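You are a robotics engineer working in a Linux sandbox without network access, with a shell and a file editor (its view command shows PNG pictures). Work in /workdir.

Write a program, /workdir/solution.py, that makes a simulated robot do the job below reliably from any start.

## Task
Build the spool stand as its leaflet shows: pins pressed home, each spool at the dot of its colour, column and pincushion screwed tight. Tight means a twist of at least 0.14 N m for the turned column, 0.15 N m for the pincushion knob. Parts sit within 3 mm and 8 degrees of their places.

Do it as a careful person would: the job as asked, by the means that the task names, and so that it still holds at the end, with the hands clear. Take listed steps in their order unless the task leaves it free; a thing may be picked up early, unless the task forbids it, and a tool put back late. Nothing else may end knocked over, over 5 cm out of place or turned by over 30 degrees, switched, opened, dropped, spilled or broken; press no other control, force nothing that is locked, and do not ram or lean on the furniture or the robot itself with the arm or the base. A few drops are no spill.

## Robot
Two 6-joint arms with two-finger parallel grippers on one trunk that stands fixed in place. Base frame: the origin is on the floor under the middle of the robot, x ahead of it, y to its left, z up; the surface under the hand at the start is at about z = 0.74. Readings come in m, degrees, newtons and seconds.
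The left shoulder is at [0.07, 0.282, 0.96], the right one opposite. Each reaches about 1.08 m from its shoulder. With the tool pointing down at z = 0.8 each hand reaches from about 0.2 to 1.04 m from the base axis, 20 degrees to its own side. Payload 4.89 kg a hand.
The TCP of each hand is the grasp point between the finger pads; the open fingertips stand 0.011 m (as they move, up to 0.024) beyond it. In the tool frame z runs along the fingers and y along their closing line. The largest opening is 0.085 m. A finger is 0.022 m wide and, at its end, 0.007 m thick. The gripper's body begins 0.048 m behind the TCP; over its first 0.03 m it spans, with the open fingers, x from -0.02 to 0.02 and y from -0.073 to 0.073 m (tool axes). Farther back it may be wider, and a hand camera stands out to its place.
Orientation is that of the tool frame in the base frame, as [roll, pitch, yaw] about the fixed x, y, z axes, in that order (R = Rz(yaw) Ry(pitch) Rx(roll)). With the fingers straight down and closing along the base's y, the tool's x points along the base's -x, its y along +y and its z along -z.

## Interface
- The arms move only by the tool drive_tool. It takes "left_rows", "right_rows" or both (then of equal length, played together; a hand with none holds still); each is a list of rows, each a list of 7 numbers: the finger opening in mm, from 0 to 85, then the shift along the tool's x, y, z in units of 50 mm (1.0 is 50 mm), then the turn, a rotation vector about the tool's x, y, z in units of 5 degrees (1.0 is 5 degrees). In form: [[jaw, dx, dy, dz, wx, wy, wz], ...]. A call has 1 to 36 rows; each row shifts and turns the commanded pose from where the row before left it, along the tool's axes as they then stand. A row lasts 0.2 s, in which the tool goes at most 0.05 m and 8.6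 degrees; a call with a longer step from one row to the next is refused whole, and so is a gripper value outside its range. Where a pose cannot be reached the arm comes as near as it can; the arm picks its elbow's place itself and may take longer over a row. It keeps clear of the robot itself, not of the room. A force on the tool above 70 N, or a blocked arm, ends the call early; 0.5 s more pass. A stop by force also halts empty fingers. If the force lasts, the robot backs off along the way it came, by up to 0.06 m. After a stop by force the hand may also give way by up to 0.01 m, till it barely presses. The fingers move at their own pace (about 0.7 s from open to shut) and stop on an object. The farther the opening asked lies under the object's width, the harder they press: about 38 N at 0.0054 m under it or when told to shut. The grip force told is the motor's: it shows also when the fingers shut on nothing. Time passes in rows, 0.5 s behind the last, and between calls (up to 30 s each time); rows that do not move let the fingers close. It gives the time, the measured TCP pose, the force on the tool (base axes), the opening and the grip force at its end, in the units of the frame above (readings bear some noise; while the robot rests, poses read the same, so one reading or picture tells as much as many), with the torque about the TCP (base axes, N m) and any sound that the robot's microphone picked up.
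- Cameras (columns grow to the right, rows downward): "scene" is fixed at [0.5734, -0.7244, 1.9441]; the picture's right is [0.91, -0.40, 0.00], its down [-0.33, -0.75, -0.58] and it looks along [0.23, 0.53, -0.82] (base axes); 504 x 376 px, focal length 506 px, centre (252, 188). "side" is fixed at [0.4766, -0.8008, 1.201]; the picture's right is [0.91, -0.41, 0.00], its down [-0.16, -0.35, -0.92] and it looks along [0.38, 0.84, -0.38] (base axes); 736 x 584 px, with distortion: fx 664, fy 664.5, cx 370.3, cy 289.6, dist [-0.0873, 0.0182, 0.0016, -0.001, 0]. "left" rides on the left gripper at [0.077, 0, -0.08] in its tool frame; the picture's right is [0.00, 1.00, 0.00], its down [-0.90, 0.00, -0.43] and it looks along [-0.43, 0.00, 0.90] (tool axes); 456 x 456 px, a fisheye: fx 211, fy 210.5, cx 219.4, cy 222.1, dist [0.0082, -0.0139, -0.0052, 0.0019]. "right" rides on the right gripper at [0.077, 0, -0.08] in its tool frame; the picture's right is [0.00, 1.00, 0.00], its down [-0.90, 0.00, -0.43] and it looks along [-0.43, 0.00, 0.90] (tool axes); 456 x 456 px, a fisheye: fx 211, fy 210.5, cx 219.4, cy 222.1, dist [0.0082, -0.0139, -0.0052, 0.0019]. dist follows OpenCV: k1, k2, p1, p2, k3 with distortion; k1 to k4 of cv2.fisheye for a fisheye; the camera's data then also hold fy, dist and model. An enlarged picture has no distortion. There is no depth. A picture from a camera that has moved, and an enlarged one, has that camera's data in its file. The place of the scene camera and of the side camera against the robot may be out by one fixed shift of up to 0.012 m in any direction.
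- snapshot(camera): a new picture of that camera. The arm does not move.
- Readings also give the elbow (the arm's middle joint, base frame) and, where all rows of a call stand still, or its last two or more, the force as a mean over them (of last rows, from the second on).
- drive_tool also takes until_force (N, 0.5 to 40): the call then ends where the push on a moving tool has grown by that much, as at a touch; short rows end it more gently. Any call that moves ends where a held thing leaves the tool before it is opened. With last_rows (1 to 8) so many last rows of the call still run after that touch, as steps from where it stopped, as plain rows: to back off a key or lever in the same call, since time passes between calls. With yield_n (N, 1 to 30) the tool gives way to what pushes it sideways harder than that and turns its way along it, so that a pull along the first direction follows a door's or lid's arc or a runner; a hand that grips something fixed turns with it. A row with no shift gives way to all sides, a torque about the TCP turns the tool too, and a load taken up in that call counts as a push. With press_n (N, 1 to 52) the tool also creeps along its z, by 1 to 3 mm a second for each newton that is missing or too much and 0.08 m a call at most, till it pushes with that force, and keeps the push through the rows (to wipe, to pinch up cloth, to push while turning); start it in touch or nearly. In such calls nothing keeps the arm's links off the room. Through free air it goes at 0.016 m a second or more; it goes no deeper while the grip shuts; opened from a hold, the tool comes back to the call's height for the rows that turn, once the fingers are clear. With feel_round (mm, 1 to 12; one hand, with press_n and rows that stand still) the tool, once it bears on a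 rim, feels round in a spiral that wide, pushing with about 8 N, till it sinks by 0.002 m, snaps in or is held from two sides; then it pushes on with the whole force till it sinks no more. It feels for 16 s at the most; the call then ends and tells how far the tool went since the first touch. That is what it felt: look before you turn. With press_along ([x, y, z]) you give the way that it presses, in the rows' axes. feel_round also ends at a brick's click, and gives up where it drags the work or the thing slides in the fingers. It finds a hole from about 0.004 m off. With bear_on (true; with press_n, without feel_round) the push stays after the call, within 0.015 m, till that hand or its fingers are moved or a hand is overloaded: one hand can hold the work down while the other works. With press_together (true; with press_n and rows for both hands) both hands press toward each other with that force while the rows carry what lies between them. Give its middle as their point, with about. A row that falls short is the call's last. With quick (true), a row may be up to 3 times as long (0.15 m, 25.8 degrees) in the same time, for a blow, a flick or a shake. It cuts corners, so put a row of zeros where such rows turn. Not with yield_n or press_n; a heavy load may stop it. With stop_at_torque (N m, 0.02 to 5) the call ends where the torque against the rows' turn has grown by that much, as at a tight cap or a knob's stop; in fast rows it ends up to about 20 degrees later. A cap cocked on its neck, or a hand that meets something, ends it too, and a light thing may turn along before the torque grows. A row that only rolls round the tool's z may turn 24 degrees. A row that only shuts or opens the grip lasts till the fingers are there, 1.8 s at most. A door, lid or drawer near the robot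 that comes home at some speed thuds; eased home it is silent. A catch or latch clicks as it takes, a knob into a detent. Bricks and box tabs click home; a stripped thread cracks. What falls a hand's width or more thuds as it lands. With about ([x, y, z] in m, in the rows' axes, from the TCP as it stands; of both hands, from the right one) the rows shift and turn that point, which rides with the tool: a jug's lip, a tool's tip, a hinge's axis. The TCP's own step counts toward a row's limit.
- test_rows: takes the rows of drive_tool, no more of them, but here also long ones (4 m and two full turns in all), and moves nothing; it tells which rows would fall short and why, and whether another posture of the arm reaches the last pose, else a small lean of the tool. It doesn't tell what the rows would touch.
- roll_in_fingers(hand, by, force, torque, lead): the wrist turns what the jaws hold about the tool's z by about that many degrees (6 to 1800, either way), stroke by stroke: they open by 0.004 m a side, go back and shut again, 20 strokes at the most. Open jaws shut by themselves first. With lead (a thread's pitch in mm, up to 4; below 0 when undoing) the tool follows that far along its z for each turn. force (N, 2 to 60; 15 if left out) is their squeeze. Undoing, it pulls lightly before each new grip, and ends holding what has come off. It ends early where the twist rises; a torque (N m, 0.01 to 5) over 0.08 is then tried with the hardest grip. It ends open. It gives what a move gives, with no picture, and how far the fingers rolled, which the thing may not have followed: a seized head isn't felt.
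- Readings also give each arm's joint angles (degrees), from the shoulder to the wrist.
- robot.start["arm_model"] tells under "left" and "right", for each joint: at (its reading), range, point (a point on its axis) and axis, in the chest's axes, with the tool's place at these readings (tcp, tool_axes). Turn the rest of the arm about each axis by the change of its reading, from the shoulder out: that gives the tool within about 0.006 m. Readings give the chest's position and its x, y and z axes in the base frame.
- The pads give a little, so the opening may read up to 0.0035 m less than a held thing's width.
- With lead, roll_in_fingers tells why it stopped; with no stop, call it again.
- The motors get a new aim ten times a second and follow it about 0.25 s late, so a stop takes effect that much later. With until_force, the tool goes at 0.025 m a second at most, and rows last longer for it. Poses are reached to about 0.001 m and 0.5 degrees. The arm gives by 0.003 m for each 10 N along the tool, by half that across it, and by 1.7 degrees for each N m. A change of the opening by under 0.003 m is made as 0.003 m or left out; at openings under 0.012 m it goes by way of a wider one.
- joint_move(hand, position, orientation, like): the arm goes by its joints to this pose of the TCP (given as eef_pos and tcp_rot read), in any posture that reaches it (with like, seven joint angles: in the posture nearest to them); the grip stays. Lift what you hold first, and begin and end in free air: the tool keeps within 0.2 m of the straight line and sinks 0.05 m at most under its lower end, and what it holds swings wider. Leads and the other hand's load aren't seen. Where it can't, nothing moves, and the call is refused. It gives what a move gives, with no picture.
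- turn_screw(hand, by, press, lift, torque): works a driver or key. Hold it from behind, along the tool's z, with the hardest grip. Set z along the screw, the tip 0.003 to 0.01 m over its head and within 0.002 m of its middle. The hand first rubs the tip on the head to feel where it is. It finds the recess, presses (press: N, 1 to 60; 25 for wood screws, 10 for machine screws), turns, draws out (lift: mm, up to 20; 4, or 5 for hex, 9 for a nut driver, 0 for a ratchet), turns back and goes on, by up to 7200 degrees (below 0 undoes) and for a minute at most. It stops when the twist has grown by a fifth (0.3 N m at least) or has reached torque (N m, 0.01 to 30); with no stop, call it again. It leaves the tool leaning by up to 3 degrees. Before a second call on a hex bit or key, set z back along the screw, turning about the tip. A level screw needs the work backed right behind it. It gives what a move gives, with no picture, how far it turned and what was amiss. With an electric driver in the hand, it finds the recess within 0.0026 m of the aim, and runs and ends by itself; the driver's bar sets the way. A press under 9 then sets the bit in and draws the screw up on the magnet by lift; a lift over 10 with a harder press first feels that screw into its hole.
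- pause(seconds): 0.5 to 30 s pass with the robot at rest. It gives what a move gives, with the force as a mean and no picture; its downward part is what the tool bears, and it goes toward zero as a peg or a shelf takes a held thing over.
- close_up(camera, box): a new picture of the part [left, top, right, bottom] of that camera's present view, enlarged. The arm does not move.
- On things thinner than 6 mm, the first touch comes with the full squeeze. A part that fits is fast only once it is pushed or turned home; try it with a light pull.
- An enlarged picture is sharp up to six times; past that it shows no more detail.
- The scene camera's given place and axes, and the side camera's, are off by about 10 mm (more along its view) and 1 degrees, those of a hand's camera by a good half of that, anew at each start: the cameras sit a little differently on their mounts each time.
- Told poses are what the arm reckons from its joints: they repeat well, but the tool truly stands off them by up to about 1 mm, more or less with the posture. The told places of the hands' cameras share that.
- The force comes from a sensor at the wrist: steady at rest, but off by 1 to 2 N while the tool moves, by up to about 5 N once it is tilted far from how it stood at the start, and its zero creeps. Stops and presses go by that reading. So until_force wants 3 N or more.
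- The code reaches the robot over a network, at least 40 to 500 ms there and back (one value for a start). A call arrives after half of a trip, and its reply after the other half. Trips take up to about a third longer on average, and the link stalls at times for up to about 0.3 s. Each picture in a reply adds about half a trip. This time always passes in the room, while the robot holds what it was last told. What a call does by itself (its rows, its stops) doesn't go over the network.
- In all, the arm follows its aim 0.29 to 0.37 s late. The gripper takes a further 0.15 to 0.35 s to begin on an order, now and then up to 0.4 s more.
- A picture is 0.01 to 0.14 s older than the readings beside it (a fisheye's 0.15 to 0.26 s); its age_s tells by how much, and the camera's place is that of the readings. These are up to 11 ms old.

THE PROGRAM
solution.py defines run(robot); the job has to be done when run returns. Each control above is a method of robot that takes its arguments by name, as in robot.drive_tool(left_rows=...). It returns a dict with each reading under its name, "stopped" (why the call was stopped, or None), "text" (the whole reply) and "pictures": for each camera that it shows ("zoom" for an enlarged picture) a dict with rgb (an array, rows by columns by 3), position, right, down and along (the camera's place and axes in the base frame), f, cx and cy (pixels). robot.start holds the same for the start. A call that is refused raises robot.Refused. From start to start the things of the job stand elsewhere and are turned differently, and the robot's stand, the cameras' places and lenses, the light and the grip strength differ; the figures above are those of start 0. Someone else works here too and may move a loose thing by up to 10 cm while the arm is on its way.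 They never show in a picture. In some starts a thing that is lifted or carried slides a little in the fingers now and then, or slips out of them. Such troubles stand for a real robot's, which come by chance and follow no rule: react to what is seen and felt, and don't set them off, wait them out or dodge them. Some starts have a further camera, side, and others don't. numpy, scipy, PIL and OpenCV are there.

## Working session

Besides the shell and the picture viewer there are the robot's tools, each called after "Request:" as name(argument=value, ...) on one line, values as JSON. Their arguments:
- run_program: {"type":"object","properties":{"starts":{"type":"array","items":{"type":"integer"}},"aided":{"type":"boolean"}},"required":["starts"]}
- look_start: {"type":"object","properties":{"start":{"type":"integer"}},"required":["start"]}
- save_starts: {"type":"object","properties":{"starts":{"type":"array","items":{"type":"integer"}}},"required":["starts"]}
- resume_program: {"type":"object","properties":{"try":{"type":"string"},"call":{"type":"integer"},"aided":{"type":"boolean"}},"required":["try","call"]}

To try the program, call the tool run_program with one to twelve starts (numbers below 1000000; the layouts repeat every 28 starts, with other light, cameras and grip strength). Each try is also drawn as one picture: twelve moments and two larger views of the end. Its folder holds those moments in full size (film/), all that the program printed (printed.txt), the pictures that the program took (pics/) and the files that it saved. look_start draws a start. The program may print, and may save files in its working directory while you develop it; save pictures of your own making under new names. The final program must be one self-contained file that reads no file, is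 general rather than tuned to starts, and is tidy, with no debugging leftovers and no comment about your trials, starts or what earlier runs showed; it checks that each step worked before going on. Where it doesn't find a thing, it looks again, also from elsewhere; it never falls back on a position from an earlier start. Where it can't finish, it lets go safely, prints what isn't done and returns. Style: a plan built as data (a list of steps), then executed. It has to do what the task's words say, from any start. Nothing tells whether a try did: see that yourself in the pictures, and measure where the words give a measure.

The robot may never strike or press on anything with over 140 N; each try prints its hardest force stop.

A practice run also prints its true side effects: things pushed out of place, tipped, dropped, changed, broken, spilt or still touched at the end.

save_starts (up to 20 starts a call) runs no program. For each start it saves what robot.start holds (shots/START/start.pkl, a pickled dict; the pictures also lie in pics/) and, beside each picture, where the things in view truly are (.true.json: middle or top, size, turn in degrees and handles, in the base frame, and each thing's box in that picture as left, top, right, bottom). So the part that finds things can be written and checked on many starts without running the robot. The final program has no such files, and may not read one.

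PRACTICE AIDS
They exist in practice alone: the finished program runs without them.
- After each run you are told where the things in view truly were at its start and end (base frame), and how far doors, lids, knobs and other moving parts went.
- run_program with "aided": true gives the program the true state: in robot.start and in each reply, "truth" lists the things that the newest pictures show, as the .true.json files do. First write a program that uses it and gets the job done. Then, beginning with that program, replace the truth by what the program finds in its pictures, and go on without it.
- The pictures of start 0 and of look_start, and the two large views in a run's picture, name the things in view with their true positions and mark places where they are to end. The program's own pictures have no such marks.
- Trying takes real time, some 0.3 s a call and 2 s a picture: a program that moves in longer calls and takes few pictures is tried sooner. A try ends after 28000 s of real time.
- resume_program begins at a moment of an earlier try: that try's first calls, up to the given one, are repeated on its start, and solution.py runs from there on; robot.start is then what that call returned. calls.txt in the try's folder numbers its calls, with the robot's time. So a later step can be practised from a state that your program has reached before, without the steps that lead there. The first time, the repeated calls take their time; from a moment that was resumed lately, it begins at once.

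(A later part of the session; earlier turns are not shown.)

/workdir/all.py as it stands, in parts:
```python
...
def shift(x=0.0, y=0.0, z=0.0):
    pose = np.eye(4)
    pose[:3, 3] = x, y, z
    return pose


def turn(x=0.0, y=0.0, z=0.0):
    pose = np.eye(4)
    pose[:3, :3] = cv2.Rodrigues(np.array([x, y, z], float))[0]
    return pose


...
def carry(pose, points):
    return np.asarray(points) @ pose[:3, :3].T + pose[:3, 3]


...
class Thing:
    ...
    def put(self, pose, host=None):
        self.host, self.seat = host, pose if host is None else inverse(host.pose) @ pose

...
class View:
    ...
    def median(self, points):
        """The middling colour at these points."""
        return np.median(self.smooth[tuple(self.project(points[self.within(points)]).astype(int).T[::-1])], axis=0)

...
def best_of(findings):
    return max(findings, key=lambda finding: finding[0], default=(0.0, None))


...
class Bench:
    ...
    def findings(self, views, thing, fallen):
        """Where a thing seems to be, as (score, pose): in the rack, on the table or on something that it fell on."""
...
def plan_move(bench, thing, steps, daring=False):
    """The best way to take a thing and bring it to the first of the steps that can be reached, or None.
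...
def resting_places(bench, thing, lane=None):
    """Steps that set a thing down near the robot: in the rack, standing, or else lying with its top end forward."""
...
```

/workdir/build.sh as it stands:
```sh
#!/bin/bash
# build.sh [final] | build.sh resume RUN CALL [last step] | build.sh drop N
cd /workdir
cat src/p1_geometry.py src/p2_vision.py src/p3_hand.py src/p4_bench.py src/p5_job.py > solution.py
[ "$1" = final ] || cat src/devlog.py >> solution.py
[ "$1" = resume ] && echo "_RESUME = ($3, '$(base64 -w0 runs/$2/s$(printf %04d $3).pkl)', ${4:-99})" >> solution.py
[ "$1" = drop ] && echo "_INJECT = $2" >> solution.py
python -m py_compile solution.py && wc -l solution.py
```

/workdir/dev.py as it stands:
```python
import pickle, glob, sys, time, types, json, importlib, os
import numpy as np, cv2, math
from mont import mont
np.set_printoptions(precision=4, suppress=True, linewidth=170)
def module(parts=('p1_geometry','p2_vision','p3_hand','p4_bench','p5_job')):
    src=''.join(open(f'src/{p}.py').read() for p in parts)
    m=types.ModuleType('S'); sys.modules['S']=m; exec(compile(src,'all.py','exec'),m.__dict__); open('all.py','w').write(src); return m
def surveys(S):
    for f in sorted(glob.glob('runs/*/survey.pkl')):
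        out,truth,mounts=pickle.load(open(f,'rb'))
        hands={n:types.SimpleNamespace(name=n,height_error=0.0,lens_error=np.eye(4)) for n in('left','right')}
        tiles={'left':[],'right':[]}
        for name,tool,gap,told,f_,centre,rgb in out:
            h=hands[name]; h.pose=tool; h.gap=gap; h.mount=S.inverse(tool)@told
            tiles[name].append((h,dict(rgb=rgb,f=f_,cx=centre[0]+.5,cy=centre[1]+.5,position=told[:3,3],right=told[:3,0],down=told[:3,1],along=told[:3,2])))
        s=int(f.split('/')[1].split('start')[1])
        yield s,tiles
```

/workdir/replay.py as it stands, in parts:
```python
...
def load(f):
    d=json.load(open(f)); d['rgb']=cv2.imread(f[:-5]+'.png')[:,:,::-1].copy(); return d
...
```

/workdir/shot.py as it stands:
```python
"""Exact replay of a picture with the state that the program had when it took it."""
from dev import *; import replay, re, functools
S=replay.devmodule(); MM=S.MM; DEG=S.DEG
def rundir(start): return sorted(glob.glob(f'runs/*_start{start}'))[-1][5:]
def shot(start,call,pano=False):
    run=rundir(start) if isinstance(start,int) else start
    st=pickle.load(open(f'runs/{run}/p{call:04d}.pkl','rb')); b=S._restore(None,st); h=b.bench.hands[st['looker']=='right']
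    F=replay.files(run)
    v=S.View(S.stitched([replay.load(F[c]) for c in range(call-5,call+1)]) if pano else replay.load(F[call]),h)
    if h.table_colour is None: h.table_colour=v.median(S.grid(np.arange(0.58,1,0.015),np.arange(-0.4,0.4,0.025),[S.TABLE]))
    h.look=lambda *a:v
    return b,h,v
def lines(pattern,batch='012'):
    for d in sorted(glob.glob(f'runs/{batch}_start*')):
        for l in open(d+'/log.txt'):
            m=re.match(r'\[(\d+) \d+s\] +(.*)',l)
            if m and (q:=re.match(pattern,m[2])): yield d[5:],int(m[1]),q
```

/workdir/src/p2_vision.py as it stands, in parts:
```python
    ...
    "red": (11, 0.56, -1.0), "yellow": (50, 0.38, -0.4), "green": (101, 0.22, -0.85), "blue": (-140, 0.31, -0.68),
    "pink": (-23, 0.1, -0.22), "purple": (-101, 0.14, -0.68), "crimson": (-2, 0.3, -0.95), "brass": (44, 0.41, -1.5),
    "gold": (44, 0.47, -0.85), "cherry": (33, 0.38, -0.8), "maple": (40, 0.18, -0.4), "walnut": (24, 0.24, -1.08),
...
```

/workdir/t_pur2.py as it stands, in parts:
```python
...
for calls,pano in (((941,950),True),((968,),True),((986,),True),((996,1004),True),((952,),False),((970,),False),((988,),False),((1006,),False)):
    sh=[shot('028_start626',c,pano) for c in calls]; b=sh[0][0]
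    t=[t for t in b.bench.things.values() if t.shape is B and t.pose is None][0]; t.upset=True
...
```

```bash
cd /workdir; sed -i 's/"purple": (-101, 0.14, -0.68)/"purple": (-97, 0.16, -0.85)/' src/p2_vision.py; awk 'length>120' src/p*.py; ./build.sh; (SRC=src OMP_NUM_THREADS=1 python t_reg.py > tmp/reg.out 2>&1 &) ; sed -n 1,171p src/p5_job.py
```

```text
2011 solution.py


# ---------------------------------------------------------------- the plan

@dataclass
class Step:
    """A part is to be joined to a host at a seat.

    The two first meet lead_in above the seat, and below entry the part has found its way.
    A thread is turned up to twist (N m): the column's the harder, so that it stays put under the knob.
    """
    part: str
    joint: str
    host: str = None
    seat: np.ndarray = None
    lead_in: float = 0.0
    entry: float = 0.0
    twist: float = 0.0


PLAN = [
    Step("base", "slide"),
    Step("column", "screw", "base", around(0, 0, 24), 13 * MM, 9.5 * MM, twist=0.3),
    *[Step(f"pin {number}", "press", "base", around(53.9, degrees, 10), 14 * MM, 9 * MM)
      for number, degrees in enumerate(DOT_DEGREES.values(), 1)],
    *[Step(f"{colour} spool", "rest", "base", around(53.9, degrees, 24), 56 * MM, 12 * MM)
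      for colour, degrees in DOT_DEGREES.items()],
    Step("deck", "rest", "base", around(0, 0, 140), 35.5 * MM, 12 * MM),
    Step("knob", "screw", "deck", around(0, 0, 25.8), 10 * MM, 8.3 * MM, twist=0.25),
    Step("bobbin 1", "rest", "deck", around(43, 120, 7.8), 15 * MM, 7 * MM),
    Step("bobbin 2", "rest", "deck", around(43, 240, 7.8), 15 * MM, 7 * MM),
    Step("thimble", "rest", "deck", around(43, 0, 7.8), 16 * MM, 7 * MM)]


# ---------------------------------------------------------------- choosing grasps

# Where a standing part is held (mm): its width there, the height, and how much lower the fingers may reach.
GRIPS = {BASE: (7.9, 33, 5.5), COLUMN: (31.6, 112, 13.2), PIN: (5.9, 54, 14), DECK: (30, 19, 6.5),
         KNOB: (47.7, 12, 5.5), BOBBIN: (20.6, 6.5, 4.7), THIMBLE: (18.2, 10, 7),
         **{shape: (31.9, 44, 14) for shape in SPOOLS.values()}}
# Where else than at its middle a lying part may be held.
FURTHER_HOLDS = {PIN: (59,), COLUMN: (45, 91, 131)}
TWO_ENDED = (PIN, BOBBIN, *SPOOLS.values())
# The most that the tool may tilt (degrees) for each kind of joint.
STEEPEST = {"slide": 30, "screw": 0, "press": 45, "rest": 30, "stand": 60}
HOVER = 70 * MM
# From how high a squat or overturned part may be let go when a fingertip meets the table first.
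SHORT_FALL = 8.5 * MM


@dataclass
class Grasp:
    """A way to hold a thing.

    tool is the tool's pose in the thing's frame, and slant its angle (degrees) to the thing's axis;
    pinch is the point between the pads in the tool's frame.
    """
    tool: np.ndarray
    slant: float
    pinch: np.ndarray
    width: float
    opening: float

    def release_for(self, shape):
        return max(self.opening, opening_for(shape))

    def is_firm_on(self, shape):
        """Whether the thing lies well within the pads, and is held not far from its middle."""
        return abs(self.pinch[0]) < 8 * MM and math.dist(carry(self.tool, self.pinch), shape.middle) < 45 * MM


@dataclass
class Move:
    """A hand takes a thing that rests in a pose, and brings it to a step's seat."""
    hand: Hand
    thing: Thing
    pose: np.ndarray
    grasp: Grasp
    step: Step


def opening_for(shape):
    return max(GRIPS[shape][0] + 14, 24) * MM


def tilt_for(slant, pose):
    """The tool's tilt in the room (degrees) when it holds a thing at a slant to the thing's axis."""
    return slant - math.copysign(tipped(pose), slant)


def spins_for(slant, pose):
    """Groups of like turns (degrees) about a thing's axis from which the tool can come at it."""
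    if abs(pose[2, 2]) > 0.985:
        return [range(0, 360, 15)]
    return [[(0 if slant > 0 else 180) + roll] for roll in range(-36, 37, 12)]


def holds(shape, pose):
    """Where a thing in this pose can be held: (width, height on its axis, reach below that, opening)."""
    if tipped(pose) <= 25:
        yield *np.array(GRIPS[shape]) * MM, opening_for(shape)
        return
    body, clear = shape.solids[0], carry(pose, shape.middle)[2] - carry(pose, shape.cloud)[:, 2].min()
    for height in [shape.middle[2], *np.array(FURTHER_HOLDS.get(shape, ())) * MM]:
        width = 2 * np.interp(height + np.linspace(-1, 1, 23) * PAD_HALF_WIDTH, body.z, body.r).max()
        yield width, height, min(clear, height, 16 * MM) - 1.2 * MM, max(width + 11 * MM, 17 * MM)


def side_grasps(shape, pose):
    """The ways to hold a thing that rests in this pose, each with the spins that the thing itself allows."""
    slants = [slant for slant in range(-180, 181, 15) if abs(tilt_for(slant, pose)) <= 60]
    for (width, height, depth, opening), slant in itertools.product(holds(shape, pose), slants):
        axes = hand_axes(0, slant * DEG)
        for spins in spins_for(slant, pose):
            x, y, z = (pose @ turn(z=spins[0] * DEG) @ axes)[2, :3]
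            across, below = -7.5 * MM * x, depth - (opening / 2 + 7 * MM) * abs(y)
            pinch = np.array([across, 0, fingertip(width) - (PAD_HALF_WIDTH * abs(x) + across * x - below) / z])
            tool = shift(z=height) @ axes @ shift(*-pinch)
            if below > min(3 * MM, 0.9 * depth):
                yield Grasp(tool, slant, pinch, width, opening), [spin for spin in spins if clearance(
                    turn(z=spin * DEG) @ tool, gripper_boxes(opening), shape.cloud, -1.0) > 2.5 * MM]


def end_grasps(shape, pose):
    """The ways to hold a lying thing by its two ends, which need no room at its sides."""
    if abs(pose[2, 2]) < 0.2 and shape.height + 11 * MM < WIDEST:
        for quarter, across in itertools.product((-90, 90), (0, -7.5, 7.5, -9.5, 9.5)):
            pinch = np.array([across * MM, 0, fingertip(shape.height) - min(shape.radius, 12 * MM) + 1.0 * MM])
            tool = shift(z=shape.height / 2) @ hand_axes(0, 90 * DEG) @ turn(z=quarter * DEG) @ shift(*-pinch)
            yield Grasp(tool, 90, pinch, shape.height, shape.height + 11 * MM), range(-45, 46, 15)


def readings_for_grasp(thing):
    """A thing's pose, with its x axis downward if it lies, and then also end for end if its ends are alike."""
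    pose, shape = thing.pose, thing.shape
    if abs(pose[2, 2]) > 0.985:
        return [pose]
    pose = pose @ turn(z=heading(-pose[2]))
    return [pose] + [pose @ shift(z=shape.height) @ turn(x=math.pi)] * (shape in TWO_ENDED)


def awkwardness(hand, tool, boxes, cloud, floor, rise, margin):
    """How ill a pose and the way straight up from it suit a hand; infinite without the margin of room."""
    lowest = carry(tool, box_corners(boxes))[:, 2].reshape(-1, 8).min(axis=1) - floor
    postures = [joints_for(hand.side, raised(tool, height)) for height in (0, rise / 5, rise / 2, rise)]
    if lowest.min() < 1 * MM or lowest[8:].min() < 8 * MM or any(joints is None for joints in postures):
        return math.inf
    room = 14 * MM
    for joints in postures:
        pose, links = arm_at(hand.side, joints)
        room = min(room, clearance(pose, boxes, cloud, 0.0, links))
        if room < margin:
            return math.inf
    stretch = max(0.0, 35 * DEG - (postures[-1][2] - postures[-1][1])) / (15 * DEG)
    tilt = math.acos(min(1.0, -tool[2, 2])) + 2 * abs(tool[2, 1]) * (floor < TABLE + 2 * MM)
    return (14 * MM - room) / (2.5 * MM) + abs(postures[0][5]) / (120 * DEG) + stretch + tilt / (20 * DEG)


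def plan_move(bench, thing, steps, daring=False):
    """The best way to take a thing and bring it to the first of the steps that can be reached, or None.

    A daring move may pass close by other things, and make do with a grasp that is less firm.
    """
    shape, cloud = thing.shape, bench.cloud(*bench.with_riders(thing))
    margin = 0.7 * MM if daring else 4 * MM

    def costs(hand, pose, grasp, opening, spins, rise, fall=0.0):
        floor = carry(pose, shape.cloud)[:, 2].min()
        above, boxes = cloud[cloud[:, 2] > floor + 1 * MM], gripper_boxes(opening)
        tools = {spin: raised(pose, fall) @ turn(z=spin * DEG) @ grasp.tool for spin in spins}
        found = {spin: awkwardness(hand, tool, boxes, above, floor, rise, margin) for spin, tool in tools.items()}
```

```bash
cd /workdir; sed -n 205,700p src/p5_job.py
```

```text
def beyond_reach(point):
    """How far a point lies outside the part of the table where both hands work at ease."""
    return max(0.0, *(np.linalg.norm((point - shoulder(side))[:2]) - 0.8 for side in (1, -1)))


def resting_places(bench, thing, lane=None):
    """Steps that set a thing down near the robot: in the rack, standing, or else lying with its top end forward."""
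    taken = cKDTree(bench.cloud(thing)[:, :2])
    steps = [Step(thing.name, "stand", "rack", slot, 20 * MM, 10 * MM) for slot in bench.free_slots(thing)]
    for rest in thing.shape.rests[:1 + (tipped(thing.pose) > 25)]:
        options = []
        for spot in grid(np.arange(0.61, 0.86, 0.03), np.arange(-0.39, 0.4, 0.03), [TABLE]):
            forward = heading(shoulder(math.copysign(1, spot[1])) - spot)
            pose = shift(*spot) @ turn(z=forward) @ rest[0]
            points = carry(pose, thing.shape.cloud[::7])
            room = min(taken.query(points[:, :2])[0].min(), 70 * MM)
            if lane:
                room = min(room, from_segment(points, *lane).min() - BASE.radius)
            way = np.linalg.norm((spot - thing.middle)[:2])
            if room > 22 * MM and way > 30 * MM and points[:, 0].min() > 0.55:
                options.append((0.04 * way + 0.4 * beyond_reach(spot) - room, pose))
        chosen = []
        for _, pose in sorted(options, key=lambda option: option[0]):
            if len(chosen) < 10 and all(distance(pose, other) > 50 * MM for other in chosen):
                chosen.append(pose)
        steps += [Step(thing.name, "stand", None, pose) for pose in chosen]
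    return steps


def room_for(bench, thing):
    """A move that sets aside the nearest of the parts that crowd a thing, or None."""
    tree = cKDTree(carry(thing.pose, thing.shape.cloud))
    gaps = {other: tree.query(carry(other.pose, other.shape.cloud))[0].min() for other in bench.others(thing)
            if other.host is None and other.shape in GRIPS and other.shape is not BASE}
    moves = (plan_move(bench, other, resting_places(bench, other, (thing.middle, thing.middle)))
             for other in sorted(gaps, key=gaps.get) if gaps[other] < 70 * MM)
    return next(filter(None, moves), None)


def base_place(bench):
    """Where the base is to stand for both hands to work on it, and the things that are in its way there."""
    base = bench.things["base"]
    start = base.pose[:3, 3]
    clouds = {other: carry(other.pose, other.shape.cloud) for other in bench.others(*bench.with_riders(base))}
    options = [(25 * beyond_reach(start) - 0.6, start, [])]
    for spot in grid(np.arange(0.64, 0.82, 0.01), np.arange(-0.15, 0.16, 0.01), [TABLE]):
        blockers = [other for other, points in clouds.items() if from_segment(points, start, spot).min()
                    < min(BASE.radius + 14 * MM, from_segment(points, start, start).min() - 1 * MM)]
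        if all(other.shape in GRIPS and other.host is None for other in blockers):
            cost = 25 * beyond_reach(spot) + 0.6 * len(blockers) + np.linalg.norm(spot - start)
            options.append((cost, spot, blockers))
    return min(options, key=lambda option: option[0])[1:]


# ---------------------------------------------------------------- doing it

ATTEMPTS = 7
# A fit that fails in its sums counts as a failed attempt, too.
SETBACKS = (Trouble, ValueError, IndexError, cv2.error)
FAST_JOINTS = ("press", "screw")
# Where the pads slip short of a step's twist, a thread is tight once it has taken this one (N m) again and again.
TIGHT = 0.17
# How far a fit may move a part that is in the fingers or on its seat, along and about each axis.
IN_FINGERS = np.array([0.4 * MM, 0.5 * MM, 0.15 * MM, 0.3 * DEG, 0.3 * DEG, 1.5 * DEG])
ON_SEAT = np.array([0.7 * MM, 0.7 * MM, 1 * MM, 0.7 * DEG, 0.7 * DEG, 3 * DEG])


def level(pose, height):
    return shift(*pose[:2, 3], height) @ turn(z=heading(pose[:, 0]))


class Builder:
    """Carries out the steps of the plan."""

    def __init__(self, robot):
        self.bench, self.calibrated = Bench(robot), set()

    def prepare(self):
        """Leaves the hands empty and clear, the cameras calibrated and the things found."""
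        bench = self.bench
        for hand in bench.hands:
            if not hand.load and hand.opening == 0:
                hand.set_opening(hand.gap + 20 * MM)
                hand.go(raised(hand.aim, HOVER), step=15 * MM)
        waiting = [hand for hand in bench.hands if hand not in self.calibrated]
        if waiting:
            bench.survey(LANDMARKS, anew=True)
            self.found("base")
        for hand in waiting:
            bench.calibrate(hand)
            self.calibrated.add(hand)
        bench.survey(anew=bool(waiting))
        self.empty_hands()

    def empty_hands(self):
        for hand in self.bench.hands:
            if hand.load:
                self.relocate(hand.load, resting_places(self.bench, hand.load))

    def found(self, name):
        thing = self.bench.things[name]
        if thing.pose is None:
            raise Trouble(f"the {name} is nowhere to be seen")
        return thing

    def perform(self, step):
        """Does one step. A part that got lost and was seen nowhere else is felt for on its seat."""
        bench, thing = self.bench, self.bench.things[step.part]
        if step.joint == "slide":
            return self.slide(self.found(step.part))
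        host = self.found(step.host)
        if (thing.pose is None and thing.upset
                or self.found(step.part).loose and distance(thing.pose, bench.seat_of(step)) < 5 * MM):
            thing.put(bench.seat_of(step), host)
        for _ in range(6):
            move = self.relocate(thing, [step] + (resting_places(bench, thing) if thing.loose else []))
            if move.step.joint == step.joint:
                if step.joint == "screw" and host.shape is DECK:
                    self.check_heading(move.hand, host)
                return self.check(move.hand, step)
        raise Trouble(f"no grasp brings the {thing.name} to its place")

    def slide(self, base):
        """Draws the base over the table, by its stud, to where both hands reach it."""
        bench = self.bench
        spot, blockers = base_place(bench)
        lane = base.pose[:3, 3], spot
        if np.array_equal(*lane):
            return
        for thing in blockers:
            if self.relocate(thing, resting_places(bench, thing, lane)).thing is not thing:
                raise Trouble(f"the {thing.name} is still in the way")
        move = plan_move(bench, base, [Step("base", "slide", None, frame(base.pose[:3, :3], spot))])
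        if move is None:
            raise Trouble("no grasp draws the base nearer")
        hand = move.hand
        self.take(move)
        try:
            hand.go(shift(*(spot - base.pose[:3, 3])[:2]) @ hand.aim, step=8 * MM)
        finally:
            if hand.load:
                self.release(hand, level(base.pose, TABLE), None)
        self.sight(hand, base)
        if np.linalg.norm(base.pose[:3, 3] - spot) > 10 * MM:
            raise Trouble("the base did not come along")

    def relocate(self, thing, steps):
        """Brings a thing to the first of the steps that can be reached, or else makes room for it; returns the move."""
        move = (plan_move(self.bench, thing, steps) or thing.loose and room_for(self.bench, thing)
                or plan_move(self.bench, thing, steps, daring=True))
        if not move:
            raise Trouble(f"the {thing.name} cannot be taken and set down")
        hand, step = move.hand, move.step
        begun = step.joint in FAST_JOINTS and not thing.loose
        if not hand.load:
            self.take(move)
        if not begun:
            self.enter(move)
        try:
            if step.joint == "screw":
                self.screw(move)
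            elif begun:
                self.press(hand)
        finally:
            if hand.load:
                height = max(0.0, self.left_to_go(move)) if step.joint == "screw" else 0.0
                self.release(hand, raised(self.bench.seat_of(step), height), self.bench.things.get(step.host))
        return move

    def sight(self, hand, thing):
        """Measures a loose thing that lies under a hand."""
        view, before = hand.look(thing.middle, 1.15 * thing.shape.extent + 15 * MM), thing.pose
        score, pose = settle(view, view.covered([]), thing, before, 14 * MM, self.bench.others(thing))
        if score < FAINT:
            thing.lose()
            raise Trouble(f"the {thing.name} is not where it was")
        thing.put(pose)
        if distance(pose, before) > 15 * MM or np.linalg.norm(rotation_between(before, pose)) > 20 * DEG:
            raise Trouble(f"the {thing.name} lies otherwise than it seemed to")

    def sight_load(self, hand):
        """Measures how a thing sits in the fingers: as it did before, or slid down and swung between the pads."""
        thing, closing = hand.load, hand.pose[:3, 1]
        across = unit(np.cross(closing, UP))
        pivot = frame(np.column_stack([across, closing, np.cross(across, closing)]), carry(hand.pose, hand.grasp.pinch))
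        view = hand.look(thing.middle, 1.1 * thing.shape.extent + 10 * MM)
        ticks = 14 * np.sinh(np.arange(-43, 44) / 28)
        angles, offsets = ticks * DEG, grid(ticks[abs(ticks) < 4.2], np.arange(-2, 3) * 0.6, ticks[ticks < 14]) * MM
        odds = np.maximum(log_chances(angles, offsets, 0.8 * DEG, np.array([1, 1, 0.5]) * MM),
                          log_chances(angles, offsets, 12 * DEG, np.array([1.5, 1, 14]) * MM) - 4.5)
        swings = [pivot @ turn(y=angle) @ inverse(pivot) for angle in angles]
        motion = likeliest(view, bodies_of(thing.shape.solids, thing.pose), bulk_of(self.bench.others(thing)),
                           swings, offsets @ pivot[:3, :3].T, odds)
        thing.put(motion @ thing.pose, hand)
        self.bench.fit(view, thing, IN_FINGERS, 1 * MM, pivot=pivot)

    def sight_host(self, hand, host):
        """Measures what carries a part or is to take it, which may have been pushed a little."""
        if not self.bench.follow(hand.look(host.middle, 1.15 * host.shape.extent + 10 * MM), host):
            raise Trouble(f"the {host.name} is not where it was")

    def take(self, move):
        hand, thing, grasp = move.hand, move.thing, move.grasp
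        thing.put(move.pose, thing.host)
        hand.opening = grasp.opening
        self.bench.fly(hand, raised(thing.pose @ grasp.tool, HOVER))
        if thing.host:
            self.sight_host(hand, thing.host)
        else:
            self.sight(hand, thing)
        goal = thing.pose @ grasp.tool
        if distance(raised(goal, HOVER), hand.aim) > 1.5 * MM:
            hand.go(raised(goal, HOVER - 10 * MM))
        hand.tare()
        if hand.line(goal, step=5 * MM, until_force=5) and distance(hand.pose, goal) > 2.5 * MM:
            hand.go(raised(hand.aim, 30 * MM))
            raise Trouble(f"the fingers touched something beside the {thing.name}")
        hand.set_opening(0.0)
        if not max(grasp.width - 4.5 * MM, 0.6 * grasp.width) < hand.gap < grasp.width + 3.5 * MM:
            hand.set_opening(grasp.opening)
            thing.lose()
            raise Trouble(f"the fingers missed the {thing.name}")
        hand.load, hand.grasp = thing, grasp
        thing.put(thing.pose, hand)
        thing.seat = shift(y=-carry(thing.seat @ grasp.tool, grasp.pinch)[1]) @ thing.seat

    def tool_for(self, move, height):
        """The tool's pose that holds the thing this high above its seat."""
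        return raised(self.bench.seat_of(move.step) @ inverse(move.thing.seat), height)

    def left_to_go(self, move):
        return move.thing.pose[2, 3] - self.bench.seat_of(move.step)[2, 3]

    def enter(self, move):
        """Carries the thing over its seat and puts it in; where it stays on a rim, all is measured anew."""
        hand, thing, step = move.hand, move.thing, move.step
        hand.go(raised(hand.aim, 30 * MM), step=15 * MM)
        self.bench.fly(hand, self.tool_for(move, step.lead_in + 35 * MM))
        for next_hover in (55 * MM, 25 * MM, 45 * MM, 35 * MM):
            self.sight_load(hand)
            if step.host:
                self.sight_host(hand, self.bench.things[step.host])
            entered = self.lower(move)
            if entered and (step.joint != "press" or self.press(hand)):
                return
            hand.ease()
            early = self.left_to_go(move) - step.lead_in
            if entered and self.caught(hand):
                return
            if entered or 0.7 * MM < early < 10 * MM:
                doubtful = UP if entered else (hand.pose @ hand.mount)[:3, 3] - thing.pose[:3, 3]
                thing.put(shift(*-early * doubtful / doubtful[2]) @ thing.pose, hand)
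            hand.go(raised(hand.aim, step.lead_in + next_hover - self.left_to_go(move)), step=8 * MM)
        raise Trouble(f"the {thing.name} does not go in")

    def lower(self, move):
        """Lowers the thing as far as it goes under a light push; returns whether it has found its way."""
        hand, step = move.hand, move.step
        hand.go(self.tool_for(move, step.lead_in + 30 * MM), step=15 * MM)
        hand.tare()
        hand.line(self.tool_for(move, -6 * MM), step=3 * MM, until_force=4)
        if self.left_to_go(move) > step.lead_in + 10 * MM:
            return False
        if step.host is None or self.left_to_go(move) < 2 * MM:
            return True
        for radius in (0, 1, 2, 3):
            if radius:
                hand.stir(radius * MM)
            hand.press(7, rest=min(6 + math.ceil(self.left_to_go(move) / (3 * MM)), 30))
            if self.left_to_go(move) < step.entry:
                return True
        return False

    @staticmethod
    def caught(hand):
        """Tries with a light pull whether the thing is fast in its host after all."""
        down = hand.aim
        hand.go(raised(down, 5 * MM), rest=5, free=False)
        if hand.force[2] > -1.3:
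            return False
        hand.go(down, free=False)
        return True

    @staticmethod
    def press(hand):
        """Pushes the thing down; returns whether it was heard to go home."""
        for force in (16, 21):
            hand.press(force)
            if "snap" in hand.heard or "click" in hand.heard:
                return True
        return False

    def screw(self, move):
        """Turns the thing clockwise, stroke by stroke and bearing down, and at last in small steps till it is tight."""
        hand = move.hand
        snug, turned, twists = False, 0.0, [0.0, 0.0]
        hand.press(10)
        while max(twists) < move.step.twist and sum(twist >= TIGHT for twist in twists) < 14:
            if turned > 12 * 2 * math.pi:
                raise Trouble(f"the {move.thing.name} does not get tight")
            if hand.roll < -115 * DEG:
                self.regrip(move)
            angles = np.arange(1, 3) * DEG if snug else np.arange(8 * DEG, hand.roll + 160 * DEG, 8 * DEG)
            poses = swung(hand.aim, self.bench.seat_of(move.step), [0, 0, *-angles])
            turned += max(angles[-1], 20 * DEG)
            if snug:
                hand.press(8, poses, rest=4)
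                twists.append(hand.torque[2])
                snug = max(twists[-2:]) > 0.06 or max(twists) >= TIGHT
            else:
                snug = bool(hand.press(10, poses, rest=0, stop_at_torque=0.08))
                twists = [0.0, 0.07]

    def regrip(self, move):
        """Lets go of a thing on its thread, rolls the wrist back and takes hold again at the right height."""
        hand, thing, tool = move.hand, move.thing, move.grasp.tool
        hand.ease()
        height = max(0.0, self.left_to_go(move))
        hand.set_opening(move.grasp.opening)
        self.sight_host(hand, self.bench.things[move.step.host])
        pose = shift(*self.bench.seat_of(move.step)[:3, 3] + height * UP)
        pose = pose @ turn(z=heading(hand.pose[:, 0]) - heading(tool[:, 0]))
        back = 160 * DEG - hand.roll
        hand.drive([pose @ turn(z=angle) @ tool for angle in np.linspace(0, back, math.ceil(back / (22 * DEG)) + 1)])
        hand.tare()
        hand.set_opening(0.0)
        thing.put(pose @ turn(z=back), hand)

    def release(self, hand, pose, host):
        thing = hand.load
        hand.ease()
        thing.put(pose, host)
        hand.load = None
        hand.set_opening(hand.grasp.release_for(thing.shape))
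        hand.go(raised(hand.aim, HOVER), step=15 * MM)

    def check(self, hand, step):
        """Looks whether the part sits on its seat; if need be again, from higher up and at its host as well."""
        bench = self.bench
        thing, host = bench.things[step.part], bench.things[step.host]
        for rise in (0, 30 * MM):
            if rise:
                hand.go(raised(hand.aim, rise))
                self.sight_host(hand, host)
            seat = bench.seat_of(step)
            thing.put(seat, host)
            seen = bench.fit(hand.look(thing.middle, 1.1 * thing.shape.extent + 10 * MM), thing, ON_SEAT, 4 * MM)
            turned = abs(wrapped(heading(thing.pose[:, 0]) - heading(seat[:, 0]))) * thing.shape.keyed
            if seen and distance(thing.pose, seat) < 3 * MM and turned < 3 * DEG:
                thing.put(level(thing.pose, seat[2, 3]) if thing.shape.keyed else seat, host)
                thing.fast = step.joint in FAST_JOINTS
                return
        if not seen:
            thing.lose()
        raise Trouble(f"the {thing.name} is not on its seat")

    def check_heading(self, hand, deck):
        """Looks whether the deck's thimble post still stands over the red dot."""
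        view = hand.look(deck.middle, BASE.radius + 10 * MM)
        self.bench.follow(view, deck.host)
        self.bench.follow(view, deck, swing=180)
        if abs(heading(deck.seat[:, 0])) > 8 * DEG:
            raise Trouble("the deck has turned on the column")

    def attempt(self, step, fresh):
        for _ in range(ATTEMPTS):
            try:
                if not fresh:
                    self.prepare()
                self.perform(step)
                return True
            except SETBACKS as trouble:
                print(f"{step.part}: {trouble}")
                fresh = False
        return False

    def withdraw(self):
        for action in [self.empty_hands] + [lambda hand=hand: self.bench.park(hand) for hand in self.bench.hands]:
            try:
                action()
            except SETBACKS as trouble:
                print(trouble)


def run(robot):
    builder = Builder(robot)
    for number, step in enumerate(PLAN):
        if not builder.attempt(step, fresh=number > 0):
            print("Not done:", ", ".join(rest.part for rest in PLAN[number:]))
            break
    else:
        print("The spool stand is built.")
    builder.withdraw()
```

```bash
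cd /workdir; while pgrep -f "python t_reg" >/dev/null; do sleep 2; done; cat tmp/reg.out; python - <<'E'
import pickle,numpy as np
a=pickle.load(open('tmp/reg_src_v8.pkl','rb')); b=pickle.load(open('tmp/reg_src.pkl','rb'))
for kind in ('sight','pano'):
    ks=[k for k in a if k[0]==kind and k[3].startswith('bobbin') and k in b]
    sa=np.array([a[k][0] for k in ks]); sb=np.array([b[k][0] for k in ks]); d=np.array([np.linalg.norm(a[k][1]-b[k][1]) for k in ks])*1000
    print(kind,len(ks),np.sort(sa)[:5].round(2),np.median(sa).round(2),np.sort(sb)[:5].round(2),np.median(sb).round(2),'moved',np.sort(d)[-6:].round(1))
print([round(b[k][2],2) for k in b if k[0]=='pano' and k[3]=='bobbin 2'])
E
cat > t_bob3.py <<'E'
from shot import *
b,h,v=shot('028_start626',952); B=S.BOBBIN
t=[t for t in b.bench.things.values() if t.shape is B and t.pose is None][0]; t.upset=True
sc,P=S.best_of(b.bench.findings([v],t,True)); t.put(P)
step=[s for s in S.PLAN if s.part==t.name][0]
for yaw in (0,45,90,135):
    t.put(S.shift(*S.carry(P,B.middle))@S.turn(z=yaw*S.DEG)@S.shift(*-S.carry(P,B.middle))@P)
    t0=time.time(); m=S.plan_move(b.bench,t,[step]+S.resting_places(b.bench,t))
    print(yaw,sc,m and (m.hand.name,m.grasp.slant,m.grasp.width,m.grasp.pinch.round(4),m.step.joint),time.time()-t0)
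E
python t_bob3.py
```

```text
sight 52 [0.43 0.44 0.45 0.46 0.46] 0.57 [0.48 0.5  0.54 0.54 0.55] 0.64 moved [0. 0. 0. 0. 0. 0.]
pano 48 [0.   0.43 0.46 0.49 0.52] 0.6 [0.   0.   0.41 0.44 0.46] 0.58 moved [   3.1    3.3    4.   328.3  329.  1250.2]
[0, 0, 0, 0, 0, 0, 0, 0, 0, 0, 0, 0, 0, 0, 0, 0, 0, 0, 0, 0, 0, 0, 0, 0]
0 0.5554399490356445 ('right', -30, np.float64(0.0206), array([-0.0065,  0.    ,  0.0227]), 'stand') 1.1215791702270508
45 0.5554399490356445 ('right', 60, np.float64(0.0206), array([0.0038, 0.    , 0.0229]), 'stand') 1.9390246868133545
90 0.5554399490356445 ('right', 60, np.float64(0.0206), array([0.0038, 0.    , 0.0229]), 'stand') 2.2340335845947266
135 0.5554399490356445 ('right', 60, np.float64(0.0206), array([0.0038, 0.    , 0.0229]), 'stand') 1.7662098407745361
```

```bash
cd /workdir; while pgrep -f "python3.* t_reg" >/dev/null; do sleep 2; done; cat tmp/reg.out; ls -l tmp/reg_src.pkl; python - <<'E'
import pickle,numpy as np
a=pickle.load(open('tmp/reg_src_v8.pkl','rb')); b=pickle.load(open('tmp/reg_src.pkl','rb'))
for kind in ('sight','pano'):
    ks=[k for k in a if k[0]==kind and k[3].startswith('bobbin') and k in b]
    sa=np.array([a[k][0] for k in ks]); sb=np.array([b[k][0] for k in ks]); d=np.array([np.linalg.norm(a[k][1]-b[k][1]) for k in ks])*1000
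    print(kind,len(ks),np.sort(sa)[:5].round(2),np.median(sa).round(2),np.sort(sb)[:5].round(2),np.median(sb).round(2),'moved',np.sort(d)[-6:].round(1))
print([round(b[k][2],2) for k in b if k[0]=='pano' and k[3]=='bobbin 2'])
E
cp -r src src_v9; ./build.sh final; awk 'length>120' solution.py; python -m pyflakes solution.py 2>&1 | head; sed -n 1,30p solution.py; grep -n "open(\|pickle\|imwrite\|print(" solution.py
```

```text
-rw-r--r-- 1 agent agent 15064 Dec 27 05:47 tmp/reg_src.pkl
sight 52 [0.43 0.44 0.45 0.46 0.46] 0.57 [0.44 0.49 0.54 0.57 0.59] 0.67 moved [0. 0. 0. 0. 0. 0.]
pano 48 [0.   0.43 0.46 0.49 0.52] 0.6 [0.37 0.42 0.49 0.49 0.52] 0.64 moved [   2.7    3.1    3.3    4.     4.1 1185.9]
[0, 0, 0, 0, 0, 0, 0, 0, 0, 0, 0, 0, 0, 0, 0, 0, 0, 0, 0, 0, 0, 0, 0, 0]
1862 solution.py
python3.13: No module named pyflakes
"""Builds the spool stand of the leaflet.

Every part is a solid model that is fitted to the edges in the hand cameras' pictures: on the
table before it is taken, in the fingers before it is put in, and in its place afterwards.
Lengths are in metres and angles in radians, except in the tables of shapes (mm) and where a
name says otherwise. A pose is a 4 x 4 matrix; a part's origin is the middle of its foot.
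"""
import itertools
import math
from dataclasses import dataclass, replace

import cv2
import numpy as np
from scipy.optimize import least_squares
from scipy.spatial import cKDTree
from scipy.spatial.transform import Rotation

MM = 0.001
DEG = math.pi / 180
UP = np.array([0.0, 0.0, 1.0])
TABLE = 0.74


class Trouble(Exception):
    """An attempt did not work; it may be tried again after a fresh look."""


# ---------------------------------------------------------------- poses

def shift(x=0.0, y=0.0, z=0.0):
1842:                print(f"{step.part}: {trouble}")
1851:                print(trouble)
1858:            print("Not done:", ", ".join(rest.part for rest in PLAN[number:]))
1861:        print("The spool stand is built.")
```

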